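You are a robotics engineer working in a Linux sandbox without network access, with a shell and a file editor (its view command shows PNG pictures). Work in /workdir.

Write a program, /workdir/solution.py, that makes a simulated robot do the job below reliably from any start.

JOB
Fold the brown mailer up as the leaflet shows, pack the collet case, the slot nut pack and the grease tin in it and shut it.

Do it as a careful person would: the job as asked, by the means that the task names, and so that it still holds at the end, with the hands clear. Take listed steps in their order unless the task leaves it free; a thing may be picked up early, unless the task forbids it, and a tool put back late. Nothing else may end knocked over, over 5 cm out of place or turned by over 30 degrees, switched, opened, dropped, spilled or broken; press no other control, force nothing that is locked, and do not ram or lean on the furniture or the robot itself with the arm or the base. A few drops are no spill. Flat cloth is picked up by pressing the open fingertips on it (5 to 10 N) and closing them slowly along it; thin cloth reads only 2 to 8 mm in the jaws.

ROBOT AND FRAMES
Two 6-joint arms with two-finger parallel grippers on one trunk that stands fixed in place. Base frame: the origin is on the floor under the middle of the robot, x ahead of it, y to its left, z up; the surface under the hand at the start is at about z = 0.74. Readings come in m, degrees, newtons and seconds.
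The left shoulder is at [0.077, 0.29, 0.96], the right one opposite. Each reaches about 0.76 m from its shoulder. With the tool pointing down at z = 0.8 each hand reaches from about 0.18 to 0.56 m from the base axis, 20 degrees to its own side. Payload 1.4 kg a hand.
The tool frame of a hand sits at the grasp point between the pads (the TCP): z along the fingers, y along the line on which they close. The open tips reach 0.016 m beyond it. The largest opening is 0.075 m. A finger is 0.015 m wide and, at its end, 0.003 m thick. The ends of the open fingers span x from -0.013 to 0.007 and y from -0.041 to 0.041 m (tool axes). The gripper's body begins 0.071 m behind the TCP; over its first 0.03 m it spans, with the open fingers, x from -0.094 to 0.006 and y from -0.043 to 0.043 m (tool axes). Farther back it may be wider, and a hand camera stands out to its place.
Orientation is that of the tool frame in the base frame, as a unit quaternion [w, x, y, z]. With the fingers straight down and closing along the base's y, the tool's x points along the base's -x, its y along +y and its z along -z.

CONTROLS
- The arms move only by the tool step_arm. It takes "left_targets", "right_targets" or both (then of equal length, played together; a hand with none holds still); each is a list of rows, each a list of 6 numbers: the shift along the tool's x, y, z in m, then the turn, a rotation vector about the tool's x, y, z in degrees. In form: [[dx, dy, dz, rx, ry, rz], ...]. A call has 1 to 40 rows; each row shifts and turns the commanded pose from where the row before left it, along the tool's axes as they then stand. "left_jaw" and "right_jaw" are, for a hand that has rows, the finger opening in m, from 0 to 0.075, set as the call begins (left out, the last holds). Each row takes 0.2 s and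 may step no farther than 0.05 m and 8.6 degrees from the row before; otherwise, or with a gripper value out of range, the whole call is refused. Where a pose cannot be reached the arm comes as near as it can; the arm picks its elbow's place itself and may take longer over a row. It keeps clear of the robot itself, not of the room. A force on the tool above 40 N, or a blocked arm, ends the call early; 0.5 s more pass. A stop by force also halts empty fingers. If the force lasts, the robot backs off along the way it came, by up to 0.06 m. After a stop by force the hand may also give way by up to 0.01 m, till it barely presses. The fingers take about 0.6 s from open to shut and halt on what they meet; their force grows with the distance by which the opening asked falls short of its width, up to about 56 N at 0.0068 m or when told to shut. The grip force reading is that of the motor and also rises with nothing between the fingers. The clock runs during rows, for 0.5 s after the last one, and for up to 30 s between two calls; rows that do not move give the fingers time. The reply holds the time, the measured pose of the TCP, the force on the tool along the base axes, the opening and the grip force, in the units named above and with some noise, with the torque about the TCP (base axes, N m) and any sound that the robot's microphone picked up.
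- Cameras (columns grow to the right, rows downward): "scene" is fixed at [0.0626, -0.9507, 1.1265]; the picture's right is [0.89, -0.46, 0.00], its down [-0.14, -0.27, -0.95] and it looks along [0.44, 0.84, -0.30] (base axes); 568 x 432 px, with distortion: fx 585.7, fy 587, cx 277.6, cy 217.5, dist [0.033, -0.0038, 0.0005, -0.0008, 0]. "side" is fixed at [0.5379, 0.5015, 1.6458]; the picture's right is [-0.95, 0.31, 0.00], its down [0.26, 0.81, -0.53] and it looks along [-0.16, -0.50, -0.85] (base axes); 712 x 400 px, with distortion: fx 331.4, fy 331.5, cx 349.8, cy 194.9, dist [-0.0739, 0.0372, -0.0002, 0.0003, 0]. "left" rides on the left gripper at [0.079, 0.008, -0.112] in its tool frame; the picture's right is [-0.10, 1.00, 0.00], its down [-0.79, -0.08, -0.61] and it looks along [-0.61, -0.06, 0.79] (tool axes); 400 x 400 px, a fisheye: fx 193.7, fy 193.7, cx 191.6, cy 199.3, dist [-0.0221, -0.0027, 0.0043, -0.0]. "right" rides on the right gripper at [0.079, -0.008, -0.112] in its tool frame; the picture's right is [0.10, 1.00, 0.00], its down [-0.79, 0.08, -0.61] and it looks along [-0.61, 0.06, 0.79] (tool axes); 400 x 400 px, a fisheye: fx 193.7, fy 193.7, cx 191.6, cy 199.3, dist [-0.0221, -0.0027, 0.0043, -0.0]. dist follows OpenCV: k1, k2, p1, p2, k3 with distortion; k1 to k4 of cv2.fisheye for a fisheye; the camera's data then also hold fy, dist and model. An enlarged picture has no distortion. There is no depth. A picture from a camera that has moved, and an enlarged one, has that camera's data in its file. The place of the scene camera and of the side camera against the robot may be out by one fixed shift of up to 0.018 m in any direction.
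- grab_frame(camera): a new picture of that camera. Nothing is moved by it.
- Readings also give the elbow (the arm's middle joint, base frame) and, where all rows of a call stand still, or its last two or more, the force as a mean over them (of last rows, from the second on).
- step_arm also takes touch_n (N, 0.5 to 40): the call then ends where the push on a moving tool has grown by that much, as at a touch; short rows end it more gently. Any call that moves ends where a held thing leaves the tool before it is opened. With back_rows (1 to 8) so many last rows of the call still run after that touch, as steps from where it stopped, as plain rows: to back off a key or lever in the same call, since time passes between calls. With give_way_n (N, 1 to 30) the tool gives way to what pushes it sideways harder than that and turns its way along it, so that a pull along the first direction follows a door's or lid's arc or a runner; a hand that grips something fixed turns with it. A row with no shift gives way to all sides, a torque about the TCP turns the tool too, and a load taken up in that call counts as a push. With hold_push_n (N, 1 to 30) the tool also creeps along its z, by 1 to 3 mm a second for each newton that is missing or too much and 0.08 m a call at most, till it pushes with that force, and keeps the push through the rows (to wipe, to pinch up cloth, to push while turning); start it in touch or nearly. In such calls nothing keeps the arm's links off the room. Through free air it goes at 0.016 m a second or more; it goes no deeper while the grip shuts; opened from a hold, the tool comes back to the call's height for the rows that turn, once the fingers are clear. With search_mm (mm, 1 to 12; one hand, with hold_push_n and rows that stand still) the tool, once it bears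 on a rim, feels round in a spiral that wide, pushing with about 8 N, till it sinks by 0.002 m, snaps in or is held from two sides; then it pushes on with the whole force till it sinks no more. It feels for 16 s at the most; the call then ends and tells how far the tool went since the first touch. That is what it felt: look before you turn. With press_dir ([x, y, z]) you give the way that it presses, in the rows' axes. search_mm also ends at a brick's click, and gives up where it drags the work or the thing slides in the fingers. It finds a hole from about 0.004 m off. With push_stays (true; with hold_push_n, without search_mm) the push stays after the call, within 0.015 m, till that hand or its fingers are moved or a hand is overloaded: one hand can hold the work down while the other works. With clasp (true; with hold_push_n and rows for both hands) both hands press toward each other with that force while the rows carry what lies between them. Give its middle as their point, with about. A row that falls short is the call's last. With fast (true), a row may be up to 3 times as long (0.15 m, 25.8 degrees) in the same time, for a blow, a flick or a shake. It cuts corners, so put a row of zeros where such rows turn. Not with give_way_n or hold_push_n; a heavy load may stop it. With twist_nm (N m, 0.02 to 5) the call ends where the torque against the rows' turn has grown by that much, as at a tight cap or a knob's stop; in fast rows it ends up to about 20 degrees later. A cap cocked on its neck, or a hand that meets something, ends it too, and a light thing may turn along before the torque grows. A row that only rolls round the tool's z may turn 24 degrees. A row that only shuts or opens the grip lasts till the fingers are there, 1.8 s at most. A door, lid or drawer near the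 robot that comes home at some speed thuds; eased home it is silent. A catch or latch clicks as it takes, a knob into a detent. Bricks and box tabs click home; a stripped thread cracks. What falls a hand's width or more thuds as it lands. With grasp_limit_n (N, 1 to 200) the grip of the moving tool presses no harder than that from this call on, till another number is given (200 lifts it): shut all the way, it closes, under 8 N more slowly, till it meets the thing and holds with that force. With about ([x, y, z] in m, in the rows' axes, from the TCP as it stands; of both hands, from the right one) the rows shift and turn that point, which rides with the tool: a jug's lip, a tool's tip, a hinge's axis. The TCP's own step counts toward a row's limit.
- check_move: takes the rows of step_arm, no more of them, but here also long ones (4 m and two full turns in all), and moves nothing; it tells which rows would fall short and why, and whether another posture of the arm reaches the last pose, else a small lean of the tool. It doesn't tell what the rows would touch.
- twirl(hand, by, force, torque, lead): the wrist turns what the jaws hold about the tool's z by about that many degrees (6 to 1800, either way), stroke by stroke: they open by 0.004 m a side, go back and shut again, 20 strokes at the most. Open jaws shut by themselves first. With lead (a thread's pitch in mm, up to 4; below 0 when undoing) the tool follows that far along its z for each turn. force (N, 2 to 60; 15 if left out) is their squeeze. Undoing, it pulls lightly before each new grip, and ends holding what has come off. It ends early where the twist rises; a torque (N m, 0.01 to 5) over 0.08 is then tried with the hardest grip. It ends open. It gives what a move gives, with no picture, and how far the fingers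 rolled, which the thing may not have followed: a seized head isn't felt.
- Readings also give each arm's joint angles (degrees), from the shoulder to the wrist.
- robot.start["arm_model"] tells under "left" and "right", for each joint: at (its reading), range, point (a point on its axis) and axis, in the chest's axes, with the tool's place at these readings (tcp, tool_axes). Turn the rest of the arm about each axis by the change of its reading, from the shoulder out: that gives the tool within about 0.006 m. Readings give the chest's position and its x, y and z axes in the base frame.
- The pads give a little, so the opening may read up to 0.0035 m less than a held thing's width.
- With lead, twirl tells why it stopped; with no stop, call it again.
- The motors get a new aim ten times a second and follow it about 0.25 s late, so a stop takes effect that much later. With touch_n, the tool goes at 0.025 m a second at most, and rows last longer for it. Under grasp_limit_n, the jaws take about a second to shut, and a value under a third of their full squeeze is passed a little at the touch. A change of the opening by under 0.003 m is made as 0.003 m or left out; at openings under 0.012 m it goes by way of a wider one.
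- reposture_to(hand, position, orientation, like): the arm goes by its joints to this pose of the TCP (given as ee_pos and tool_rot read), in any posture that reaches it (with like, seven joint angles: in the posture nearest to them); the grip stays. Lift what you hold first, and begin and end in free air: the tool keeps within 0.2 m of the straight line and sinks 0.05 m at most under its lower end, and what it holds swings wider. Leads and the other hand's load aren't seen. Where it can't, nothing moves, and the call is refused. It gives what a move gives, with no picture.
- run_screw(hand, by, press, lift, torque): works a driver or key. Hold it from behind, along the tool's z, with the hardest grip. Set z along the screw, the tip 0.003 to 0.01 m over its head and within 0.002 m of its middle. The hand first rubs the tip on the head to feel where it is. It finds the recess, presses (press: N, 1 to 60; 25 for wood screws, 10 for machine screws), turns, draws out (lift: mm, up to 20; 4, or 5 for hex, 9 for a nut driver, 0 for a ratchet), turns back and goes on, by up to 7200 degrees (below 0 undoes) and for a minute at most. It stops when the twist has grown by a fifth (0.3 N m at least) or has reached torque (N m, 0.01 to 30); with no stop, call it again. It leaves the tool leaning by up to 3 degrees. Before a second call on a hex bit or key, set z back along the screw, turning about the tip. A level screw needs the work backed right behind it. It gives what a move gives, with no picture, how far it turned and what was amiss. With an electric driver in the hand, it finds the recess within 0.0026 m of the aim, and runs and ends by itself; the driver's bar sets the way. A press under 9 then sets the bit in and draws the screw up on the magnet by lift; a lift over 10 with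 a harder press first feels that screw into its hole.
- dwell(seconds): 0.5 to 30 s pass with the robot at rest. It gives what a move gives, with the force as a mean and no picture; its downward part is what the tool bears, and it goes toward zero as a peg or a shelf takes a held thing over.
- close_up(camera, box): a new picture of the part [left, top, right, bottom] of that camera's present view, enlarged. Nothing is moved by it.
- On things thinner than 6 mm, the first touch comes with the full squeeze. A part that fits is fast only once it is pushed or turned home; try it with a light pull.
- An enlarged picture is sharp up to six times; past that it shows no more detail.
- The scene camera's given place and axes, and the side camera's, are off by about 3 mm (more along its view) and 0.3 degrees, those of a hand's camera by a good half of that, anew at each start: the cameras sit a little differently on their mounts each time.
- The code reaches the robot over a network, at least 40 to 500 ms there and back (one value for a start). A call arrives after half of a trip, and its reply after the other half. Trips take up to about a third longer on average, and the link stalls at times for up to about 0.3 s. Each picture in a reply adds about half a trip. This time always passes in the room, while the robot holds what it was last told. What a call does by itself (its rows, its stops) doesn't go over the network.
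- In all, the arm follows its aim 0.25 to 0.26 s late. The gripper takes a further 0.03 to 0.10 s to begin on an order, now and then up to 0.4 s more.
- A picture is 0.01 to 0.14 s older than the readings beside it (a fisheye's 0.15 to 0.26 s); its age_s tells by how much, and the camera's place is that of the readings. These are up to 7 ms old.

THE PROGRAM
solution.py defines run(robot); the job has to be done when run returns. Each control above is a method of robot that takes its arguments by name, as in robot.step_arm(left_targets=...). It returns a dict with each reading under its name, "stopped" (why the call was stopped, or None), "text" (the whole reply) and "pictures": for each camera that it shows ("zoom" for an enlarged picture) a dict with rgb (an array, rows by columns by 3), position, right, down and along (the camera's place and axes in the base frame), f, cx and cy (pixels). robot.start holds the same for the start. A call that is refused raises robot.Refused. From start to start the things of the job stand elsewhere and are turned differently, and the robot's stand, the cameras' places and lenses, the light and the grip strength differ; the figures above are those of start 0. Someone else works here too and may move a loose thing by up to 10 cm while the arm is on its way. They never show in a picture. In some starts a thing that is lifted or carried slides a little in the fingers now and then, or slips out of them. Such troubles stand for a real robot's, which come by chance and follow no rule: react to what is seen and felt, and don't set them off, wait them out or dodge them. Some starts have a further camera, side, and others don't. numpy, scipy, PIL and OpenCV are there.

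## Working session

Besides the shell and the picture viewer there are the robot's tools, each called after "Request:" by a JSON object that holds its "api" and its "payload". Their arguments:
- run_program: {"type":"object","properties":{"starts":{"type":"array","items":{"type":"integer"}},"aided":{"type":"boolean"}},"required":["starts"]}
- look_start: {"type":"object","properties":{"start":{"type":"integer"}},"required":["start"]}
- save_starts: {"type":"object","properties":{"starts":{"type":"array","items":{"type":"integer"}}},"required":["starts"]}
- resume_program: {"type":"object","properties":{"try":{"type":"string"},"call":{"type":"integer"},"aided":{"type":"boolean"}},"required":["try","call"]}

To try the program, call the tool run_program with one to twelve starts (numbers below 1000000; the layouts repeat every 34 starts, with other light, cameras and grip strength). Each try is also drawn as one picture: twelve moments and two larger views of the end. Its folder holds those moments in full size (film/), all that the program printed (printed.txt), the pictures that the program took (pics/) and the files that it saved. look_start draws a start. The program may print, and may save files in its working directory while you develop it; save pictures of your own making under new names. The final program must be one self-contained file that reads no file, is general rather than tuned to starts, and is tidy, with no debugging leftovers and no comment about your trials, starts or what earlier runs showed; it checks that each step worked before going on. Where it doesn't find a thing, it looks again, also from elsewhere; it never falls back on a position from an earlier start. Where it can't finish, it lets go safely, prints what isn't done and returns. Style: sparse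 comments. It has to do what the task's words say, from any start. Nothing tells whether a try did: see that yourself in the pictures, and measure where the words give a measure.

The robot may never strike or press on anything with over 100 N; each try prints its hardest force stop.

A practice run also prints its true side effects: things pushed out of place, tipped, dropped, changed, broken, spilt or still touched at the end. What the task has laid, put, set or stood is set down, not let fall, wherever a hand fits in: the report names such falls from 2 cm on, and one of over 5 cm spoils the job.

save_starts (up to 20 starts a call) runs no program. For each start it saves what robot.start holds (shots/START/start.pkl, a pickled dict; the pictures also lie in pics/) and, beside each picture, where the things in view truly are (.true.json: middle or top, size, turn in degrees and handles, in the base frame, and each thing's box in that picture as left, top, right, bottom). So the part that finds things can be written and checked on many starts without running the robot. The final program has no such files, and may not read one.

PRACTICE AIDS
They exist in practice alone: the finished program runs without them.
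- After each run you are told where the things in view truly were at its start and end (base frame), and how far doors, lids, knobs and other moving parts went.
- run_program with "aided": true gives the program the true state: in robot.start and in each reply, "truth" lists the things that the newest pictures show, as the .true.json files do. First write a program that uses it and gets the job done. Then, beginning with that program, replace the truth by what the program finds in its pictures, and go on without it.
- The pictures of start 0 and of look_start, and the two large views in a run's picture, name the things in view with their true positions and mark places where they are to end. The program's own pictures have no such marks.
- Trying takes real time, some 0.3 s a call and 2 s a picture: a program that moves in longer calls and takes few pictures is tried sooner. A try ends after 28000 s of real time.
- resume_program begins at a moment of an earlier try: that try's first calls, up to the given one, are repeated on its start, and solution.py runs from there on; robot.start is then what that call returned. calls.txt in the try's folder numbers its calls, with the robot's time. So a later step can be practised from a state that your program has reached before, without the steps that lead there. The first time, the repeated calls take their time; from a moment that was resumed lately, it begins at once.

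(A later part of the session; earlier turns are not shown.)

```bash
cd /workdir; cat src/d_vision.py
```

```text
# ---------------------------------------------------------------- seeing
def climb(score, x, steps, halvings=4):
    """Pattern search for the highest score."""
    x = A(x, float)
    best = score(x)
    for moves in np.diag(A(steps, float))[np.flatnonzero(steps)] * .5 ** np.arange(halvings)[:, None, None]:
        for _ in range(8):
            before = best
            for move in (*moves, *-moves):
                value = score(x + move)
                if value > best:
                    x, best = x + move, value
            if best == before:
                break
    return x, best


def trace(outline, spacing):
    """Points along a closed outline, each with its outward normal."""
    points = []
    for a, b in zip(A(outline, float), np.roll(outline, -1, 0)):
        n = 1 + int(np.linalg.norm(b - a) / spacing)
        points += [(*(a + (b - a) * k / n), *unit((b - a)[::-1] * (1, -1)), k > 0) for k in range(n)]
    return A(points)


class View:
    """A hand camera's picture: its true pose, and its pixels sorted by colour."""

    def __init__(self, arm, picture):
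        self.arm, self.q, self.way, self.lens = arm, arm.q, arm.way, picture
        p, R = arm.shown
        self.mount = R.T @ (A(picture['position']) * 1000 - TABLE - p), R.T @ np.c_[picture['right'], picture['down'], picture['along']]
        self.eye, self.axes = self.pose(arm.fix)
        rgb = picture['rgb'].astype('f4')
        self.warmth = rgb[..., 0] - rgb[..., 1]
        r, g, b = np.log(cv2.GaussianBlur(rgb, (0, 0), .7) + 8).transpose(2, 0, 1)
        red, blue, light = r - g, b - g, g - 4.5
        mat = (red < -.36) & (blue < -.03) & (g > 3.6)
        if mat.sum() > 2000:
            red, blue, light = red - np.median(red[mat]) - .52, blue - np.median(blue[mat]) - .23, g - np.median(g[mat])
        self.mat = (red < -.33) & (blue < -.05) & (light > -1.1)
        self.green = (red < -.13) & (blue < -.07) & (light > -1.1)
        self.card = (red > .05) & (red < .42) & (blue < -.13) & (light > -.9)
        self.colours = {'red': (red > .5) & (light > -1.3), 'blue': (blue > .13) & (red < -.1),
                        'white': (abs(red) < .13) & (abs(blue + .03) < .12) & (light > .22)}
        self.mailer = self.card.astype('f4') - self.green

    def pose(self, fix):
        p, R = true_pose(self.arm.side, self.q, self.way, fix)
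        return p + R @ self.mount[0], R @ self.mount[1]

    def pixels(self, points, nudge=np.zeros(6)):
        """Columns and rows at which world points appear, with the camera shifted and turned by `nudge`."""
        p = (points - self.eye - nudge[:3]) @ (rot(nudge[3:]) @ self.axes)
        r = np.hypot(p[..., 0], p[..., 1]) + 1e-9
        t, k = np.minimum(np.arctan2(r, p[..., 2]), 1.3), self.lens['dist']
        scale = t * np.polyval([*k[::-1], 1], t * t) / r
        return p[..., :2] * scale[..., None] * (self.lens['f'], self.lens['fy']) + (self.lens['cx'], self.lens['cy'])

    def sample(self, image, pixels):
        return map_coordinates(image.astype('f4'), (pixels[..., 1], pixels[..., 0]), order=1)

    def stencil(self, polygons):
        mask = np.zeros(self.card.shape, 'u1')
        for polygon in polygons:
            cv2.fillPoly(mask, [(polygon * 16).astype('i4')], 1, shift=4)
        return mask

    def overlap(self, image, polygons):
        return image[self.stencil(polygons) > 0].sum()


RIMS = [trace(PANELS[name][3], 7) for name in NAMES]
OWNER = np.repeat(np.arange(len(NAMES)), [len(rim) for rim in RIMS])
CUTS = np.cumsum([len(rim) for rim in RIMS])[:-1]
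RIM = np.vstack(RIMS)
# Corners, the thumb notch and the tabs give no clean edge.
CLEAN = (RIM[:, 4] > 0) & ~((abs(RIM[:, 0]) < 14) & (RIM[:, 1] < -100)) & ~((abs(RIM[:, 0]) > 203) & (abs(abs(RIM[:, 1]) - 27.5) < 14))
FACES = A([np.c_[RIM[:, :2] - RIM[:, 2:4] * inset, np.full(len(RIM), z)] for inset, z in ((0, HALF), (0, -HALF), (3, 0))])


def rims(state):
    """Points round every panel (both faces, and a little inside) for x, y, yaw and the crease angles."""
    turns, shifts = map(A, zip(*panel_frames(dict(zip(CREASES, state[3:]))).values()))
    return (np.einsum('nij,knj->kni', turns[OWNER], FACES) + shifts[OWNER]) @ Rz(state[2]).T + (*state[:2], 0)


def panels(pixels):
    return np.split(pixels[0], CUTS) + np.split(pixels[1], CUTS)


def find_edges(view, pixels, reach):
    """Rim points on the silhouette, their normals, and how far out along these the card meets green."""
    along = np.roll(pixels[0], -1, 0) - pixels[0]
    normal = along[:, ::-1] * (1, -1) / (np.linalg.norm(along, axis=1)[:, None] + 1e-9)
    depth = (pixels * normal).sum(2)
    normal *= np.where(depth[0] + depth[1] > 2 * depth[2], 1, -1)[:, None]
    face = (pixels[:2] * normal).sum(2).argmax(0)
    point = pixels[face, np.arange(len(face))]
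    stencil = view.stencil(panels(pixels))
    index = np.flatnonzero(CLEAN & (view.sample(stencil, point + 2.5 * normal) + view.sample(stencil, point + 5 * normal) < .1))
    offsets = np.arange(-reach - 2.5, reach + 2.6, .5)
    line = point[index, None] + normal[index, None] * offsets[:, None]
    warmth, card, green = (view.sample(image, line) for image in (view.warmth, view.card, view.green))
    drop = (warmth[:, 3:-7] - warmth[:, 7:-3]) * (card[:, :-10] > .5) * (green[:, 10:] > .5)
    row, at = np.arange(len(index)), drop[:, 1:-1].argmax(1) + 1
    before, peak, after = (drop[row, at + k] for k in (-1, 0, 1))
    found = peak > 7
    offset = offsets[5 + at] + .25 * np.clip((before - after) / np.minimum(before - 2 * peak + after, -1e-6), -1, 1)
    return (face[index[found]], index[found]), normal[index[found]], offset[found]


def fit_edges(views, draw, x, prior, spread, reaches=(8, 5, 3, 2, 2)):
    """Bend the parameters x, of which draw() gives the rim pixels in each view, to the edges seen."""
    x, free = A(x, float), np.flatnonzero(spread)
    stiff = 1 / A(spread, float)[free] ** 2
    for reach in reaches:
        pixels, moved = draw(x), [draw(x + step) for step in np.eye(len(x))[free] * .1]
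        slopes, offsets = [], []
        for k, view in enumerate(views):
            pick, normal, offset = find_edges(view, pixels[k], reach)
            slopes.append(A([((m[k][pick] - pixels[k][pick]) * normal).sum(1) / .1 for m in moved]).T)
            offsets.append(offset)
        J, offset, step = np.vstack(slopes), np.concatenate(offsets), np.zeros(len(free))
        for _ in range(8):
            weight = (4 / reach) ** 2 / (1 + ((offset - J @ step) / (reach / 5)) ** 2)
            information = (J.T * weight) @ J + np.diag(stiff)
            step = np.linalg.solve(information, (J.T * weight) @ offset + stiff * (prior - x)[free])
        x[free] += step
    return x, information, int((abs(offset - J @ step) < .7).sum())


def misfit(views, pixels):
    """Share of the drawn mailer that shows green."""
    drawn = [view.stencil(panels(p)) > 0 for view, p in zip(views, pixels)]
    green, card = (sum(image[mask].sum() for image, mask in zip(images, drawn))
                   for images in ([v.green for v in views], [v.card for v in views]))
    return green / (green + card + 1)


def fit_mailer(views, guess, spread):
    """The mailer's state that best explains the views, and the share of it that they contradict."""
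    def draw(state):
        points = rims(state)
        return [view.pixels(points) for view in views]

    def score(state):
        fit = sum(view.overlap(view.mailer, panels(pixels)) for view, pixels in zip(views, draw(state)))
        return fit - 8 * (((state - guess) / np.maximum(spread, 1)) ** 2).sum()

    state = climb(score, guess, np.where(spread >= 4, spread, 0), 3)[0]
    state = fit_edges(views, draw, state, guess, spread)[0]
    return state, misfit(views, draw(state))


def fit_camera(view, points):
    """Shift and turn that bring a view into line with the flat mailer, and their information matrix."""
    def draw(nudge):
        return [view.pixels(points, nudge)]

    nudge = climb(lambda x: view.overlap(view.mailer, panels(draw(x)[0])), np.zeros(6), (0, 0, 12, 3, 3, 3), 3)[0]
    nudge, information, count = fit_edges([view], draw, nudge, np.zeros(6), (25, 25, 25, 6, 6, 6), (14, 10, 6, 4, 3, 2, 2))
    return nudge, information, count > 50 and misfit([view], draw(nudge)) < .06


def calibrate(views, state):
    """Find each arm's offsets, and the flat mailer's place, from views of it; returns the views that agree."""
    points, sights, arms = rims(state), [], list(dict.fromkeys(view.arm for view in views))
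    for view in views:
        nudge, information, good = fit_camera(view, points)
        if good:
            scatter = np.linalg.inv(information) + np.diag([.5] * 3 + [.08] * 3) ** 2
            sights.append((view, view.eye + nudge[:3], rot(nudge[3:]) @ view.axes, np.linalg.inv(np.linalg.cholesky(scatter))))
    spread = np.r_[[60, 60, 15], np.tile([1.5] * 6 + [4, 4, 8] + [1] * 3 + [2] * 3 + [1] * 3, len(arms))]
    middle = A([*state[:2], 0])

    def errors(x):
        fixes, turn, out = dict(zip(arms, x[3:].reshape(-1, 18))), Rz(x[2]), []
        for view, eye, axes, weight in sights:
            p, R = view.pose(fixes[view.arm])
            error = weight @ np.r_[turn.T @ (p - middle - (*x[:2], 0)) + middle - eye, rotvec(turn.T @ R @ axes.T)]
            out.append(error / (1 + error @ error / 30) ** .25)
        return np.concatenate([*out, x / spread])

    fit = least_squares(errors, np.r_[np.zeros(3), np.concatenate([arm.fix for arm in arms])], x_scale=spread, max_nfev=20)
    for arm, fix in zip(arms, fit.x[3:].reshape(-1, 18)):
        arm.fix = fix
    for view in views:
        view.eye, view.axes = view.pose(view.arm.fix)
    state[:3] += fit.x[:3]
    return [sight[0] for sight, error in zip(sights, fit.fun[:6 * len(sights)].reshape(-1, 6)) if error @ error < 40]


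CELL = 5
GRID = np.stack(np.meshgrid(np.arange(0, 950., CELL), np.arange(-950, 750., CELL), [0.], indexing='ij'), -1)[:, :, 0]


def plan_view(views, images, height=0):
    """The sum of one image of each view, as seen from above at that height."""
    return sum(view.sample(image, view.pixels(GRID + UP * height)) for view, image in zip(views, images))


def find_flat_mailer(views):
    seen = np.pad(plan_view(views, [view.card * 1. - view.mat for view in views]), 55).astype('f4')
    best = -np.inf, None
    for yaw in range(0, 360, 6):
        state = np.r_[0, 0, yaw, np.zeros(len(CREASES))]
        shape = np.zeros((111, 111), 'f4')
        for outline in np.split(rims(state)[0], CUTS):
            cv2.fillPoly(shape, [(outline[:, 1::-1] / CELL + 55.5).astype('i4')], 1)
        shape -= .5 * (cv2.dilate(shape, np.ones((9, 9))) - shape)
        match = cv2.matchTemplate(seen, shape, cv2.TM_CCORR)
        if match.max() > best[0]:
            state[:2] = GRID.reshape(-1, 3)[match.argmax(), :2]
            best = match.max(), state
    return best[1]


class Bench:
    """The table's edges, the wall behind it, and the leaflet that leans back on its stand."""
    SHEET = A([[0, 0, 0], [0, -420, 0], [193, -420, 265], [193, 0, 265.]])
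    BORDER = np.linspace(SHEET, np.roll(SHEET, -1, 0), 8, endpoint=False, axis=1).reshape(-1, 3)

    def __init__(self, views):
        mat = plan_view(views, [view.mat for view in views]) > .3 + .1 * len(views)
        x, y, _ = GRID[cv2.morphologyEx(mat.astype('u1'), cv2.MORPH_OPEN, np.ones((5, 5))) > 0].T
        if len(x) < 2000:
            raise Trouble('the table is not in sight')
        self.near, self.wall = np.percentile(x, (.3, 99.7))
        self.right, self.left = np.percentile(y, (.1, 99.8))
        paper = [view.colours['white'] + .4 * view.card - view.green for view in views]

        def score(place):
            border = self.BORDER @ Rz(place[2]).T + (*place[:2], 0)
            return sum(view.overlap(image, [view.pixels(border)]) for view, image in zip(views, paper))

        first = max(((self.wall - depth, y, 0) for depth in (280, 220) for y in range(-450, 100, 60)), key=score)
        place = climb(score, first, (24, 24, 8))[0]
        self.corner, self.axes = A([*place[:2], 0]), Rz(place[2])

    def off_leaflet(self, points):
        depth, along, z = ((points - self.corner) @ self.axes).T
        outside = A([(.73 * z - depth) * .81, abs(along + 210) - 210, z - 270])
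        return np.linalg.norm(np.maximum(outside, 0), axis=0) + np.minimum(outside.max(0), 0)

    def room(self, points):
        """Least distance of the points from the leaflet and the wall."""
        return min(self.off_leaflet(points).min(), self.wall - points[:, 0].max())

    def on_table(self, points, margin=0):
        x, y = points[..., 0], points[..., 1]
        return (x > self.near + margin) & (x < self.wall - margin) & (y < self.left - margin) & (y > self.right + margin)


class Thing:
    """One of the things to pack: its looks, where it lies, and its berth in the mailer."""

    def __init__(self, name, colour, size, berth, tilt):
        self.name, self.colour, self.size, self.berth, self.tilt = name, colour, A(size, float), berth, tilt
        self.round = size[0] == size[1]
        self.place, self.yaw = None, 0.
        outline = [(cos(a), sin(a)) for a in range(0, 360, 20)] if self.round else [(1, 1), (-1, 1), (-1, -1), (1, -1)]
        self.corners = A([(x / 2, y / 2, z) for z in (1, 0) for x, y in outline]) * self.size

    def outline(self, view, x, y, yaw, z=0):
        return cv2.convexHull(view.pixels(self.corners @ Rz(yaw).T + (x, y, z)).astype('f4'))[:, 0]

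    def search(self, views, allowed):
        """Roughly where its colour shows as a patch of its own size, if anywhere."""
        def share(image, width):
            return cv2.blur(image, (width // CELL, width // CELL))

        def seen(images):
            return plan_view(views, images, self.size[2])

        bright = seen([view.green | view.card | np.any(list(view.colours.values()), 0) for view in views]) + .3
        own, blue = (seen([view.colours[colour] for view in views]) / bright for colour in (self.colour, 'blue'))
        score = share(own, 45) - share(own, 105) - (self.colour != 'blue') * 3 * share(blue, 55)
        score[~allowed] = 0
        self.place = GRID.reshape(-1, 3)[score.argmax()] if score.max() > .07 else None

    def refine(self, views):
        """Fit its outline; False if it is not where it was thought to be."""
        images = [np.any(list(view.colours.values()), 0) + 1. * view.colours[self.colour] - 2 * (view.mat | view.card) for view in views]

        def score(x):
            return sum(view.overlap(image, [self.outline(view, *x)]) for view, image in zip(views, images))

        turns = (0,) if self.round else (0, 45, 90, 135)
        x, best = max((climb(score, (*self.place[:2], self.yaw + turn), (8, 8, 0 if self.round else 16), 5) for turn in turns), key=lambda fit: fit[1])
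        masks = [view.stencil([self.outline(view, *x)]) > 0 for view in views]
        own, other = (sum(image[mask].sum() for image, mask in zip(images, masks))
                      for images in ([v.colours[self.colour] for v in views], [v.mat | v.card for v in views]))
        self.quality = own / (sum(map(np.sum, masks)) + 1), other / (sum(map(np.sum, masks)) + 1)
        if own < 20 or own < 1.5 * other:
            return False
        self.place, self.yaw = A([*x[:2], 0]), x[2]
        return True
```

```bash
cd /workdir; cat src/e_steps.py
```

```text
# ---------------------------------------------------------------- folding
# Poses are written for the left hand in the mailer's frame and mirrored for the right.
CORNER = A([6, 0, 16.])
ALONG = A([1, 0, 0.])
END = {LEFT: 'L', RIGHT: 'R'}


class Job:
    def __init__(self, robot):
        self.rig = Rig(robot)
        self.left, self.right = self.rig.arms
        self.centre, self.axes, self.angles = np.zeros(3), np.eye(3), {}

    def other(self, arm):
        return self.right if arm is self.left else self.left

    def at(self, arm, place, R, at=TIP, push=NO_FORCE):
        axes, hand = self.axes * [arm.side, 1, 1], A([1, arm.side, 1])
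        return Pose(self.centre + axes @ place, axes @ R * hand, at * hand, axes @ push)

    def local(self, arm, at=TIP):
        return (arm.point(at * A([1, arm.side, 1])) - self.centre) @ self.axes * [arm.side, 1, 1]

    def on_panel(self, arm, name, angles, place, R, at=TIP, push=NO_FORCE, upright=False):
        """A pose given in the flat frame of a panel; an upright hand does not turn with the panel."""
        turn, shift = panel_frames(angles)[name]
        return self.at(arm, turn @ place + shift, R if upright else turn @ R, at, turn @ push)

    def shift(self, arm, *steps, **options):
        """Let off any push, then move the hand on by these steps without turning it."""
        p, R = arm.pose(arm.goal)
        places = p + R @ TIP + np.cumsum([(0, 0, 0), *steps], 0) * [arm.side, 1, 1] @ self.axes.T
        return self.rig.move(arm, *(Pose(place, R) for place in places), **options)

    def hold(self, arm, u, v, R, force=14, over=45):
        """Press the card to the table with shut fingertips."""
        def pose(height, push=0):
            return self.at(arm, (u, v, height), R, CORNER, -push * UP)

        self.rig.swing({arm: pose(over)}, {arm: 0})
        self.rig.move(arm, pose(14), rest=0)
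        self.rig.move(arm, pose(3), pose(3, 3), pose(3, force), speed=25)

    def unhold(self, arm, by=45):
        self.shift(arm, UP * by, rest=0)

    def prise(self, arm, edge, length, R, angle, moment=110, press=6, jaw=75, give=12):
        """Lift a flat flap by friction, a fingertip pushing on its free edge."""
        edge, at = A([*edge, 0.]), fingertip(R, -ALONG, jaw)
        crease = edge + ALONG * length

        def flat(gap, height=0, inward=0, down=0):
            return self.at(arm, edge - ALONG * gap + UP * height, R, at, ALONG * inward - UP * down)

        def arc(a, radius=length, press=0., turn=0.):
            out, up = UP * sin(a) - ALONG * cos(a), UP * cos(a) + ALONG * sin(a)
            return self.at(arm, crease + out * radius, R, at, turn * up - press * out)

        self.rig.swing({arm: flat(12, 35)}, {arm: jaw})
        self.rig.move(arm, flat(12, 10), rest=0)
        self.rig.move(arm, flat(12), flat(11, 0, 0, 3.5), flat(0, 0, 2, 3.5), flat(0, 0, press + 1, 3), speed=25)
        self.rig.move(arm, *(arc(a, length, press, moment / length * min(1, a / give)) for a in np.arange(8, angle + 1, 8)), speed=40, rest=1)
        off = self.local(arm, at) - crease
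        now = np.degrees(np.arctan2(off[2], -off[0]))
        tell(self, f'prised {now:.0f} r{np.hypot(off[0], off[2]):.0f}', arm, at)
        self.rig.move(arm, arc(now - 3), arc(now - 10, length + 16), speed=40)
        tell(self, f'let go', arm, at)

    def fork(self, panel, angles, spot, skew, push=0, down=0, shift=(0, 0, 0)):
        """The left jaws on both faces of a flap, the fingers turned by `skew` in its plane."""
        pose = self.on_panel(self.left, panel, angles, (*spot, 0), aim((cos(skew), sin(skew), 0), A([0, -1, 0])), TIP, UP * push)
        pose.place += self.axes @ shift
        pose.push -= UP * down
        return pose

    def wing_fork(self, back, lid, wing, *how, **more):
        return self.fork('wingL', {'back': back, 'lid': lid, 'wingL': wing}, (-102, 160), *how, **more)

    def ear_fork(self, front, ear, *how, **more):
        return self.fork('front earL', {'front': front, 'front earL': ear}, (-108, -79), *how, **more)

    def pinch(self, fork):
        """Slip one finger under a prised flap and shut the other on it."""
        rig, arm = self.rig, self.left
        self.shift(arm, (-20, 0, 20))
        rig.swing({arm: fork((-40, 0, 30))}, {arm: 24})
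        rig.move(arm, fork((-40, 0, 3)), speed=40)
        rig.settle(arm)
        rig.move(arm, fork((0, 0, 1)), speed=40)
        rig.grip(arm, 0)
        tell(self, 'shut', arm)

    def raise_front(self):
        rig, L, R = self.rig, self.left, self.right
        rig.swing({L: self.at(L, (-170, -60, 150), lean(-90, 20, -90)), R: self.at(R, (-100, 20, 150), lean(180, 35, 180))})
        self.hold(R, -30, 15, lean(185, 38, 185), 16)
        self.prise(L, (-140, -75), 50, askew(180, 11, -90, 3), 31, 55, 4.5)
        self.pinch(lambda shift: self.ear_fork(0, 35, 18, shift=shift))
        rig.move(L, *(self.ear_fork(*p) for p in ((40, 34, 28), (70, 26, 44), (100, 6, 56), (120, 0, 58), (143, -3, 58, 0, 2))), speed=50)
        tell(self, 'over', L)
        rig.wait(8)
        rig.move(L, self.ear_fork(110, 0, 58), self.ear_fork(86, 0, 58), speed=50)
        rig.grip(L, 30)
        self.shift(L, (-35, 0, 55))
        self.unhold(R)
        tell(self, 'out', L)

    def raise_back(self):
        rig, L, R = self.rig, self.left, self.right
        rig.swing({L: self.at(L, (-170, 100, 150), lean(-90, 20, -90)), R: self.at(R, (-100, 100, 150), lean(225, 40, -90))})
        self.hold(R, -10, 160, lean(225, 28, -90), 13)
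        self.prise(L, (-125.8, 168), 44, askew(180, 13, -90, 22), 31)
        self.pinch(lambda shift: self.wing_fork(0, 0, 33, 10, shift=shift))
        self.unhold(R, 80)
        self.hold(R, -50, 0, lean(180, 45, 180), 14, 70)
        rig.move(L, *(self.wing_fork(*p) for p in ((25, 3, 25, 0, 2), (60, 4, 15, -15, 2), (84, 4, 5, -23, 1.5), (84, 4, 5, -23, 1, 3.5))), speed=50)
        tell(self, 'up', L)
        self.shift(R, (0, 0, 30), (-170, -20, 30), rest=0)
        tell(self, 'free', L)
        rig.move(L, *(self.wing_fork(*p) for p in ((100, 4, 0, -27, 1, 4), (115, 2, -3, -27, 0, 4), (128, 3, -5, -27, 0, 4),
                                                   (141, 4, -5, -27, 0, 5))), speed=50)
        tell(self, 'over', L)
        rig.wait(8)
        rig.move(L, *(self.wing_fork(*p) for p in ((120, 0, -5, -27, 0, 2), (100, 0, -3, -27, 0, 1), (88, -2, 0, -27))), speed=50)
        rig.grip(L, 30)
        self.shift(L, (-60, -10, 25))
        tell(self, 'out', L)

    def hold_base(self, arm):
        self.hold(arm, -24, 3, lean(188, 44, 183), 11, 85)

    def fold_ear(self, arm, wall):
        """Push an ear round to its stop with the fingertips, so that it comes to rest near square."""
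        s, name = (1 if wall == 'back' else -1), wall + ' earL'

        def pose(a, push=0., beyond=0, lift=0):
            late = np.clip((a - 30) / 50, 0, 1)
            turn, shift = panel_frames({wall: 82 + 8 * late, name: a})[name]
            if s > 0:
                R, at, radius = lean(230 - 10 * late, 50 + 5 * late, 302 + 8 * late), TIP + (1 - late) * A([7, 0, -16]), 49 - 13 * late
            else:
                R, at, radius = lean(185, 45, 190), TIP, 36
            place = turn @ (-90 - radius - beyond, s * (75 - 6 * late), -2 - 3 * late) + shift + UP * lift
            return self.at(arm, place, R, at, turn @ (.8 * push * (1 - late) * (s > 0), 0, push))

        gap = -3 if s > 0 else -20
        self.rig.swing({arm: pose(gap, 0, 30, 60)}, {arm: 0})
        self.rig.move(arm, pose(gap, 0, 30), pose(gap, 0, 8), speed=60)
        tell(self, 'behind', arm)
        for step in ((0, .5), (30, 1), (60, 1.5), (90, 1.5), (115, 1.5), (142, 1.5)):
            self.rig.move(arm, pose(*step), speed=50)
            tell(self, f'{step}', arm)
        self.rig.wait(8)
        self.rig.move(arm, pose(130), pose(100), pose(70), pose(60, 0, 40, 20), pose(60, 0, 50, 70), speed=60)
        tell(self, 'out', arm)

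    def erect(self):
        """Folding the ears has leant both walls outward: nudge them upright again."""
        L, R = self.rig.arms
        hook, poke = lean(195, 66, 195), lean(180, 25, 180)

        def stage(u, v, front, height=40):
            return (self.at(L, (u, v, 114), hook, fingertip(hook, A([0, 1, 0]), 75) * [0, 1, 1]),
                    self.at(R, (-55, front, height), poke, fingertip(poke, A([0, -1, 0]), 50) * [0, 1, 1]))

        self.rig.swing(dict(zip((L, R), stage(-165, 118, -82, 90))), {L: 75, R: 50})
        for stages in ([(-108, 118, -82), (-108, 50, -55)], [(-108, 75, -70), (-108, 100, -82), (-165, 100, -82, 90)]):
            self.rig.lines(dict(zip((L, R), zip(*(stage(*s) for s in stages)))), speed=60)
            tell(self, 'erect', L)

    def hook(self, arm, u, v):
        """A fingertip behind the lid's wing."""
        R = lean(195, 66, 195)
        return self.at(arm, (u, v, 114), R, fingertip(R, A([0, 1, 0]), 75) * [0, 1, 1])

    def leave_base(self, arm):
        self.shift(arm, (0, 0, 40), (-60, 0, 50), (-90, 0, 10), rest=0)

    def on_side(self, arm, outer, top, inner, R, jaw, push=0., reach=33, lift=0, finger=ALONG):
        """A fingertip on the outer face of a side's inner wall."""
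        return self.on_panel(arm, 'innerL', {'outerL': outer, 'topL': top, 'innerL': inner}, (-153.1 - reach, -3, lift - 3),
                             R, fingertip(R, finger, jaw) * [0, 1, 1], UP * push, True)

    def lift_side(self, arm):
        """Get one finger under a flat side and crease it up far enough for the shut fingers."""
        def scoop(outer, reach, lift=0, push=0):
            return self.on_side(arm, outer, outer / 10, outer / 10, askew(180, 52, -90, 8), 32, push, reach, lift, -ALONG)

        self.prise(arm, (-204.2, 0), 54, Rz(6) @ askew(180, 11, -90, 8), 56, 125, 7, 52, 24)
        self.shift(arm, (-20, 0, 5))
        self.rig.swing({arm: scoop(0, 72, 35)}, {arm: 32})
        self.rig.move(arm, scoop(0, 68, 14), scoop(0, 64, 4), speed=25)
        self.rig.settle(arm)
        self.rig.move(arm, scoop(0, 44, 4), scoop(3, 37), speed=30)
        tell(self, 'under', arm, scoop(0, 0).at * [1, arm.side, 1])
        if self.local(arm, scoop(0, 0).at * [1, arm.side, 1])[0] < -199:
            raise Trouble('no scoop')
        self.rig.move(arm, scoop(20, 35, 0, 1), scoop(40, 35, 0, 1), scoop(60, 35, 0, 1), scoop(40, 35), scoop(20, 37), scoop(10, 70), speed=55)

    def clamp(self, arm, u, z, down=0):
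        return self.at(arm, (u, -2, z), askew(180, 0, -90, 36), TIP, -down * UP)

    def lock_side(self, arm):
        """Squeeze a rolled side together and drag its tabs into the slots, then press them home from above."""
        rig, clicks = self.rig, self.rig.clicks
        rig.move(arm, self.clamp(arm, -80, 18), jaw=34, speed=30, rest=2)
        tell(self, 'near', arm)
        for height in (22, 14, 18):
            rig.move(arm, self.clamp(arm, -89, height), jaw=2, speed=30, rest=4)
            tell(self, 'shut', arm)
            if arm.width < 10.5:
                break
            rig.move(arm, self.clamp(arm, -84, 14), jaw=24, speed=30, rest=2)
        rig.grip(arm, arm.width + .7, 6)
        tell(self, f'eased {rig.reading[arm.name + "_gripper_force"]}', arm)
        for _ in range(2):
            if rig.move(arm, *(self.clamp(arm, -89, height - sink, push) for sink, push in ((0, 5), (3, 9), (7, 11))), speed=15, rest=2):
                break
        tell(self, f'slid {rig.reading[arm.name + "_gripper_force"]}', arm)
        if rig.clicks < clicks + 2:
            u = self.local(arm)[0]
            rig.move(arm, self.clamp(arm, u, 14), jaw=17, speed=30, rest=2)
            tell(self, 'open', arm)
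            u = self.local(arm)[0]
            rig.move(arm, self.clamp(arm, u, 72), speed=60)
            tell(self, 'up', arm)
            rig.grip(arm, 0)
            rig.settle(arm)
            for step in ((60, 0), (58, 5), (58, 12), (57, 20)):
                rig.move(arm, self.clamp(arm, u + 1.5, *step), speed=20)
                tell(self, f'press {step}', arm)
            rig.move(arm, self.clamp(arm, u, 57), self.clamp(arm, u, 70), speed=40)
            rig.grip(arm, 26)
            rig.move(arm, self.clamp(arm, u, 16), speed=60)
        if rig.clicks < clicks + 2:
            raise Trouble('the tabs of a side wall do not go into their slots')

    def roll_side(self, arm, first):
        """Sweep a side up, roll its inner wall over the ears and press its tabs into the slots."""
        def pose(outer, top, inner, tilt, dip, jaw, push=0., reach=33, inward=0):
            pose = self.on_side(arm, outer, top, inner, Ry(-tilt) @ askew(180, 0, -90, dip), jaw, push, reach)
            pose.push += self.axes @ ALONG * arm.side * inward
            return pose

        def through(*steps):
            self.rig.move(arm, *(pose(*step) for step in steps), jaw=steps[-1][5], speed=50)
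            tell(self, f'{steps[-1]}', arm, pose(*steps[-1]).at * [1, arm.side, 1])

        other = self.other(arm)
        through((8, 0, 0, 54, 9, 0, 0, 70), (8, 0, 0, 54, 9, 0), (25, 5, 5, 54, 12, 0, .5), (45, 10, 6, 48, 22, 0, 1))
        through((70, 16, 8, 33, 32, 12, 1))
        through((90, 20, 10, 20, 36, 26, 1.5))
        through((90, 38, 17, 12, 38, 44, 3, 28))
        if first:
            self.leave_base(other)
            self.rig.swing({other: self.hook(other, -165, 118)}, {other: 75})
            self.rig.move(other, self.hook(other, -108, 118), self.hook(other, -108, 52), speed=60)
            tell(self, 'hooked', other)
        through((90, 66, 17, 8, 38, 44, 3.5, 26, 1.2))
        through((90, 82, 22, 4, 38, 44, 4, 28, 1.5), (90, 86, 42, 0, 38, 44, 3.5, 34, 1.5), (90, 88, 58, 0, 36, 44, 3, 42, 1))
        self.lock_side(arm)
        if first:
            self.rig.move(other, self.hook(other, -108, 80), self.hook(other, -175, 80), speed=60)
            self.rig.move(arm, self.clamp(arm, -90, self.local(arm)[2], 11), jaw=3, speed=30)
        else:
            for hand in (arm, other):
                self.shift(hand, (0, 0, 0))
                self.rig.grip(hand, 40)
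                self.shift(hand, (0, -25, 80))
        tell(self, 'out', arm)

    def drag(self, spots, path, dip=3, lift=0, down=.8):
        """Clasp the card between two finger pads at spots (u, v) of its edge, and slide it along a path of (x, y, yaw)."""
        across = unit([*np.subtract(spots[1], spots[0]), 0])
        way = np.degrees(np.arctan2(across[1], across[0]))

        def hands(centre, axes, gap, height, down=0., squeeze=0., drift=(NO_FORCE, NO_FORCE)):
            poses = {}
            for arm, spot, pull in zip(self.rig.arms, spots, drift):
                R, inward = askew(way + 90 + 90 * arm.side, 7, way - 90, dip), arm.side * across
                poses[arm] = Pose(centre + axes @ (A([*spot, height]) - inward * gap), axes @ R, fingertip(R, -inward, 75),
                                  axes @ inward * squeeze + pull - down * UP)
            return poses

        def through(*stages, **options):
            return self.rig.lines({arm: [stage[arm] for stage in stages] for arm in self.rig.arms}, **options)

        here = self.centre, self.axes
        self.rig.swing(hands(*here, 9, 40), {arm: 75 for arm in self.rig.arms})
        through(hands(*here, 9, 10), rest=0)
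        through(hands(*here, 9, 0), hands(*here, 9, 0, 3), speed=25)
        through(hands(*here, 0, 0, 3, 2), hands(*here, 0, 0, 2, 6), speed=25)
        stages = [hands(*here, 0, lift, down, 6)]
        for x, y, yaw in path:
            there = A([x, y, 0.]), Rz(yaw)
            steps = [there[0] - here[0] + (there[1] - here[1]) @ [*spot, 0] for spot in spots]
            here = there
            stages.append(hands(*here, 0, lift, down, 6, [(.7 + max(down, 0)) * step / (np.linalg.norm(step) + 2) for step in steps]))
        through(*stages, speed=60, rest=2)
        self.centre, self.axes = here
        through(hands(*here, 0, 2, 0, 1), hands(*here, 10, 4), hands(*here, 14, 45), speed=50)
```

```bash
cd /workdir; cat src/f_pack.py src/g_close.py dev/aid.py dev/x1.py dev/x2.py
```

```text
# ---------------------------------------------------------------- packing
DIP = 26
BITE = 11


class Packer(Job):
    def __init__(self, robot):
        super().__init__(robot)
        self.things = [Thing('grease tin', 'red', (44, 44, 19), (-49, -12), 10), Thing('collet case', 'blue', (64, 42, 20), (49, -3), -10),
                       Thing('slot nut pack', 'white', (56, 38, 22), (0, -5), 0)]

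    def grasp(self, arm, thing, heading, height=0):
        """Jaws across a thing, the camera toward `heading`; the tool point is the middle of its underside."""
        R = askew(heading - 90, 0, heading, DIP)
        at = TIP + R.T @ Rz(heading) @ A([-15 - thing.berth[1], 0, BITE - thing.size[2]])
        return Pose(thing.place + UP * height, R, at)

    def fetch(self, arm, thing):
        headings = (165, 180, 195) if thing.round else (thing.yaw, thing.yaw + 180)
        heading = max(headings, key=lambda h: leeway(arm.side, *self.grasp(arm, thing, h).tool()))
        self.rig.swing({arm: self.grasp(arm, thing, heading, 70)}, {arm: 75})
        self.rig.move(arm, self.grasp(arm, thing, heading, 25), rest=0)
        self.rig.settle(arm)
        self.rig.move(arm, self.grasp(arm, thing, heading), speed=40)
        self.rig.grip(arm, thing.size[1] - 4.5, 5)
        print('held', thing.name, heading, arm.width, self.rig.reading[arm.name + '_gripper_force'])
        self.rig.move(arm, self.grasp(arm, thing, heading, 85))

    def stow(self, arm, thing):
        at = self.grasp(arm, thing, 0).at

        def pose(height, u=thing.berth[0], back=0, push=0):
            R = self.axes @ Ry(thing.tilt) @ askew(180, 0, -90, DIP)
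            return Pose(self.centre + self.axes @ (u, thing.berth[1] - back, height), R, at, -push * UP)

        floor = 3 + thing.size[1] / 2 * abs(sin(thing.tilt))
        self.rig.swing({arm: pose(85, -210 * arm.side, 12)})
        self.rig.move(arm, pose(80, back=12), pose(62, back=3), pose(40))
        self.rig.settle(arm)
        self.rig.move(arm, pose(floor + 10), speed=50, rest=0)
        self.rig.move(arm, pose(floor), pose(floor, push=3), speed=25)
        tell(self, 'down', arm, at * [1, arm.side, 1]); print(self.rig.reading[arm.name + '_gripper_force'], arm.width, where(self))
        self.rig.move(arm, pose(floor), jaw=thing.size[1] + 6, rest=3)
        self.rig.move(arm, pose(40), pose(70, back=8), speed=60, rest=0)
        self.rig.move(arm, pose(90, -210 * arm.side, 20))
        tell(self, 'out', arm); print(where(self))


# ---------------------------------------------------------------- shutting
class Closer(Packer):
    def both(self, pose, *stages, **options):
        return self.rig.lines({arm: [pose(arm, *stage) for stage in stages] for arm in self.rig.arms}, **options)

    def on_lid(self, arm, lid, push=0., gap=0, draw=0., along=50, u=30):
        """Fingertips on the outside of the lid."""
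        return self.on_panel(arm, 'lid', {'back': 90, 'lid': lid}, (u, 107 + along, -4 - gap), lean(165, 42, 175), CORNER, A([0, draw, push]), True)

    def on_flap(self, lid, tuck, push=0., gap=0, draw=0.):
        """The left fingertips on the outside of the tuck flap, as square to it as the wrist allows."""
        R = Rx(np.clip(lid + tuck - 90, -22, 42)) @ lean(180, np.interp(tuck, (0, 50), (36, 24)), 180)
        return self.on_panel(self.left, 'tuck', {'back': 90, 'lid': lid, 'tuck': tuck}, (-35, 246, -2.5 - gap + .5 * push), R, CORNER, A([0, draw, push]), True)

    def shim(self, arm, out=0, height=0, push=0):
        """Shut fingers laid across the top of a side wall, under the wing."""
        return self.at(arm, (-85 - out, -40, 59.5 + height), aim(Rz(15) @ Ry(22) @ ALONG, A([0, -1, 0])), TIP - UP * 9, -push * UP)

    def tuck_wings(self):
        """Each hand pinches a wing, turns it in and tips the lid, which comes to rest on the right fingers."""
        rig, (L, R), back, start = self.rig, self.rig.arms, self.angles['back'], self.angles.get('lid', 0)

        def pose(arm, lid, wing, draw=0, out=0, aside=0, skew=54):
            way = A([cos(skew), -sin(skew), 0])
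            pose = self.on_panel(arm, 'wingL', {'back': back, 'lid': lid, 'wingL': wing}, (-108, 180, -aside) - unit((1, -1, 0)) * out, aim(way, A([0, -1, 0])))
            pose.push += self.axes @ Rx(lid) @ A([0, -.9, -.6]) * draw
            return pose

        def let_go(arm):
            rig.move(arm, pose(arm, 40, 87), jaw=18, rest=3)
            rig.move(arm, pose(arm, 39, 87, 0, 30, 0, 58), pose(arm, 25, 80, 0, 45, 50, 62), speed=60)

        rig.swing({arm: pose(arm, start, 0, 0, 60) for arm in rig.arms}, {arm: 36 for arm in rig.arms})
        self.both(pose, (start, 0), speed=60)
        for arm in rig.arms:
            rig.settle(arm)
        self.both(pose, (start, 0), jaws={arm: 0 for arm in rig.arms}, rest=4)
        tell(self, 'pinched', L); tell(self, 'pinched', R)
        self.both(pose, (start, 30), (3, 60), (6, 91, .6), speed=60)
        tell(self, 'over', L)
        self.both(pose, (14, 91, 1), (41, 91, 1), speed=40)
        tell(self, 'tipped', L)
        rig.wait(4)
        rig.lines({R: [pose(R, 41, 90, 2)], L: [pose(L, 40, 88)]}, speed=40)
        let_go(L)
        rig.swing({L: self.at(L, (-150, -10, 190), lean(172, 40, 180), CORNER)}, {L: 0})
        rig.move(L, self.on_flap(38, 0, 0, 22), self.on_flap(38, 0), speed=60, rest=0)
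        rig.lines({R: [pose(R, 41, 88)], L: [self.on_flap(41, 2, 1.8)]}, speed=25)
        let_go(R)
        tell(self, 'off', L, CORNER)
        rig.swing({R: self.shim(R, 70, 40)}, {R: 0})
        rig.move(R, self.shim(R, 30, 4), speed=60)
        rig.settle(R)
        rig.move(R, self.shim(R, 0, 3), self.shim(R), self.shim(R, 0, 0, 6), speed=30)
        tell(self, 'shim', R, TIP - UP * 9)

    def tuck_flap(self):
        """Bend the flap against the shim, then hold it bent while the other hand presses the lid down."""
        rig, (L, R) = self.rig, self.rig.arms

        def through(*steps):
            for step in steps:
                rig.move(L, self.on_flap(*step), speed=35)
                tell(self, f'{step} {np.round((self.on_flap(*step).place - self.centre) @ self.axes)}', L, CORNER)

        through((51, 2, 3), (51, 12, 6.2, 0, .8), (51, 25, 6.5, 0, .8), (51, 40, 6.5, 0, .5), (51, 70, 6.2), (51, 82, 5.7, 0, .6))
        rig.move(R, self.shim(R), self.shim(R, 5, 3), self.shim(R, 50, 10), speed=40)
        tell(self, 'unshim', L, CORNER)
        rig.swing({R: self.at(R, (-150, 40, 125), lean(165, 42, 175), CORNER)})
        rig.move(R, self.on_lid(R, 50, 0, 20), self.on_lid(R, 50), speed=60)
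        for lid, tuck, press in ((52, 86, 3), (53, 100, 5), (55, 111, 6), (62, 111, 6.5), (68, 108, 6.5), (72, 105, 6.5)):
            rig.lines({L: [self.on_flap(lid, tuck, 5.5)], R: [self.on_lid(R, lid, press, 0, 1)]}, speed=30)
            tell(self, f'{lid} {tuck}', L, CORNER)
        snap(self, 'scene', (0, -20, 60), 120)
        rig.move(L, self.on_flap(72, 103), self.on_flap(66, 100, 0, 25), self.on_flap(60, 90, 0, 60), speed=40)
        tell(self, 'off', R, CORNER)
        for step in ((80, 8), (90, 12), (90, 20)):
            rig.move(R, self.on_lid(R, *step), speed=30)
            tell(self, f'{step}', R, CORNER)
        rig.wait(8)
        rig.move(R, self.on_lid(R, 90), self.on_lid(R, 90, 0, 50), speed=30)
        tell(self, 'off')


# ---------------------------------------------------------------- practice aids
import pickle, json, time
np.set_printoptions(precision=1, suppress=True, linewidth=200)
SHORT = {'front wall': 'front', 'back wall': 'back', 'lid': 'lid', 'tuck flap': 'tuck'}
for _w, _e in (('left', 'L'), ('right', 'R')):
    SHORT.update({f'{_w} front ear': 'front ear' + _e, f'{_w} back ear': 'back ear' + _e, f'{_w} lid wing': 'wing' + _e,
                  f'{_w} outer wall': 'outer' + _e, f'{_w} wall top': 'top' + _e, f'{_w} inner wall': 'inner' + _e})
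def true_state(reading):
    th = {t['name']: t for t in reading.get('truth', [])}; m = th.get('brown mailer')
    ang = {SHORT[n[13:]]: t['now'] for n, t in th.items() if 'now' in t and n[13:] in SHORT}
    if m is None: return None, None, ang, th
    c = A(m['centre']) * 1000 - TABLE; yaw = m['yaw']; fr = panel_frames(ang); num = 0
    for n, t in th.items():
        k = SHORT.get(n[13:])
        if k and 'pivot' in t and k[:3] in ('out', 'top') and (k[0] == 'o' or 'outer' + k[-1] in ang):
            R, s = fr[k]; l = R @ [*PANELS[k][1], 0] + s; d = A(t['pivot']) * 1000 - TABLE - c
            num += complex(d[0], d[1]) * complex(l[0], l[1]).conjugate()
    if abs(num) > 1e4: yaw = yaw + np.clip(wrap(np.degrees(np.angle(num)) - yaw), -.5, .5)
    B = Rz(yaw); loc = lambda n, k: (A(th['brown mailer ' + n][k]) * 1000 - TABLE - A([c[0], c[1], 0])) @ B
    for w, sg in (('back', 1), ('front', -1)):
        for e in ('left', 'right'):
            if w not in ang and f'brown mailer {e} {w} ear' in th:
                a = A(th[f'brown mailer {e} {w} ear']['axis']) @ B * (1 if e == 'left' else -1); ang[w] = np.degrees(np.arctan2(a[2] * sg, a[1]))
    for e in ('left', 'right'):
        if f'brown mailer {e} lid wing' in th:
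            a = A(th[f'brown mailer {e} lid wing']['axis']) @ B * (1 if e == 'left' else -1); tot = np.degrees(np.arctan2(a[2], a[1]))
            if 'back' in ang and 'lid' not in ang: ang['lid'] = wrap(tot - ang['back'])
            if 'lid' in ang and 'back' not in ang: ang['back'] = wrap(tot - ang['lid'])
    return c, yaw, dict(sorted(ang.items(), key=lambda i: NAMES.index(i[0]))), th
def tell(job, tag='', arm=None, at=TIP, last={}):
    c, yaw, ang, th = true_state(job.rig.reading); s = ''
    if arm is not None: s = f' at {job.local(arm, A(at, float)).round().astype(int)} F {(-arm.force @ job.axes * [arm.side, 1, 1]).round().astype(int)} w{arm.width:.1f}'
    print(f'[{job.rig.n}] {tag}{s} |', '' if c is None else f'{c[0]:.0f},{c[1]:.0f} y{yaw:.1f} t{th["brown mailer"]["tilt"]}',
          ' '.join(f"{k.replace('front ear', 'fe').replace('back ear', 'be')}={v:.0f}" for k, v in ang.items() if abs(v - last.get(k, 0)) > 1.2)); last.update({k: v for k, v in ang.items() if abs(v - last.get(k, 0)) > 1.2})
def see(job):
    c, yaw, ang, th = true_state(job.rig.reading)
    if c is not None: job.centre, job.axes = A([c[0], c[1], 0]), Rz(yaw)
    job.angles.update(ang)
    for t in job.things:
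        if t.name in th: t.place, t.yaw = (A(th[t.name]['centre']) * 1000 - TABLE) * [1, 1, 0], th[t.name]['yaw']
def where(job):
    c, yaw, ang, th = true_state(job.rig.reading); c, B = (job.centre, job.axes) if c is None else (c * [1, 1, 0], Rz(yaw))
    return {t.name[:4]: ((((A(th[t.name]['centre']) * 1000 - TABLE) - c) @ B).round().astype(int).tolist(), th[t.name]['tilt']) for t in job.things if t.name in th}
_call = Rig.call
def _counted(self, control, **k):
    r = _call(self, control, **k); self.n += 1
    if r.get('stopped'): print(f'  [{self.n}] stopped:', r['stopped'][:110])
    odd = [l for l in r.get('text', '').split('\n') if l.strip() and not l.startswith(('t:', 'left_', 'right_', 'chest', 'left joints allow', 'right joints allow', 'truth', 'stops so far'))]
    if odd and control not in ('close_up', 'grab_frame') and not r.get('stopped'): print(f'  [{self.n}] text:', ' / '.join(odd).replace('out of reach, approached as far as the arm can', 'short')[:200])
    snd = [l for l in r.get('text', '').split('\n') if re.search('click|sound|thud|hear', l)]
    if snd and r.get('stopped'): print(f'  [{self.n}] SOUND', snd[0][:100])
    self.bad += bool(r.get('stopped') or 'out of reach' in r.get('text', ''))
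    if self.bad > 2: raise SystemExit
    return r
Rig.call = _counted; Rig.n = 0; Rig.bad = 0
def snap(job, cam='scene', P=(0, 30, 50), half=170, name=None):
    c = job.cams.get(cam) or job.rig.call('grab_frame', camera=cam)['pictures'][cam]; job.cams[cam] = c
    d = (job.centre + job.axes @ A(P, float) + TABLE) / 1000 - c['position']; z = d @ c['along']
    x = d @ c['right'] / z * c['f'] + c['cx']; y = d @ c['down'] / z * c['f'] + c['cy']; r = half / 1000 / z * c['f']; H, W = c['rgb'].shape[:2]
    im = job.rig.call('close_up', camera=cam, box=[int(max(0, x - r)), int(max(0, y - r * .75)), int(min(W, x + r)), int(min(H, y + r * .75))])['pictures']['zoom']['rgb']
    job.snaps.append(cv2.putText(cv2.resize(im, (480, 360), interpolation=cv2.INTER_AREA), f'{job.rig.n} {name or ""}', (4, 16), 0, .55, (255, 255, 0), 1))
    S = job.snaps + [job.snaps[0] * 0] * (-len(job.snaps) % 3)
    cv2.imwrite('snaps.png', np.vstack([np.hstack(S[i:i + 3]) for i in range(0, len(S), 3)])[..., ::-1])
def save(job, tag):
    d = dict(job.__dict__); rig = d.pop('rig'); d.pop('snaps'); d.pop('things'); d.pop('zooms', 0); d.pop('left'); d.pop('right'); d['arms'] = [a.__dict__ for a in rig.arms]; d['n'] = rig.n
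    pickle.dump(d, open(f'state_{tag}.pkl', 'wb')); print(f'saved {tag} at call {rig.n}')
def load(job, run, tag):
    d = pickle.load(open(f'/workdir/runs/{run}/state_{tag}.pkl', 'rb'))
    for a, s in zip(job.rig.arms, d.pop('arms')): a.__dict__.update(s)
    job.rig.n = d.pop('n'); job.__dict__.update(d)
def begin(robot, run=None, tag=None):
    job = globals().get('Closer', Packer)(robot); job.snaps = []; job.cams = {k: v for k, v in robot.start.get('pictures', {}).items() if k in ('scene', 'side')}
    if run: load(job, run, tag)
    return job
def afresh(job, robot, n):
    job.rig.n = n
    for a in job.rig.arms: a.read(robot.start); a.reset(); a.adrift = True
def zoom(job, arm, P, half, size=720):
    c = job.rig.call('grab_frame', camera=arm.name)['pictures'][arm.name]
    d = (job.centre + job.axes @ A(P, float) + TABLE) / 1000 - c['position']; x, y, z = d @ c['right'], d @ c['down'], d @ c['along']
    r = np.hypot(x, y); th = np.arctan2(r, z); u, v = c['cx'] + c['f'] * th * x / r, c['cy'] + c['f'] * th * y / r; h = half / 1000 / np.linalg.norm(d) * c['f']
    im = job.rig.call('close_up', camera=arm.name, box=[int(max(0, u - h)), int(max(0, v - h)), int(min(400, u + h)), int(min(400, v + h))])['pictures']['zoom']
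    job.zooms = getattr(job, 'zooms', []) + [cv2.resize(im['rgb'], (size, size))]; cv2.imwrite('zooms.png', np.hstack(job.zooms)[..., ::-1]); return im
def run(robot):
    job = begin(robot, '043_start9', 'h'); rig = job.rig; L, R = rig.arms
    job.leave_base(R); see(job); job.hold_base(L); see(job)
    job.lift_side(R); job.roll_side(R, True); see(job); save(job, 'r')
    rig.swing({L: job.at(L, (-215, 0, 100), lean(195, 30, 240))})
    job.lift_side(L); job.roll_side(L, False); see(job); snap(job, 'side', (0, 0, 40), 150); snap(job, 'scene', (0, 0, 60), 170)
    save(job, 'e')
def run(robot):
    job = begin(robot, '061_start9', 'e'); rig = job.rig; L, R = rig.arms
    afresh(job, robot, 255); see(job); job.angles.update(back=89, lid=1)
    job.tuck_wings(); see(job)
    snap(job, 'scene', (0, 0, 60), 140); save(job, 'w')
    job.tuck_flap(); rig.wait(10); tell(job); snap(job, 'scene', (0, 0, 60), 140)
```

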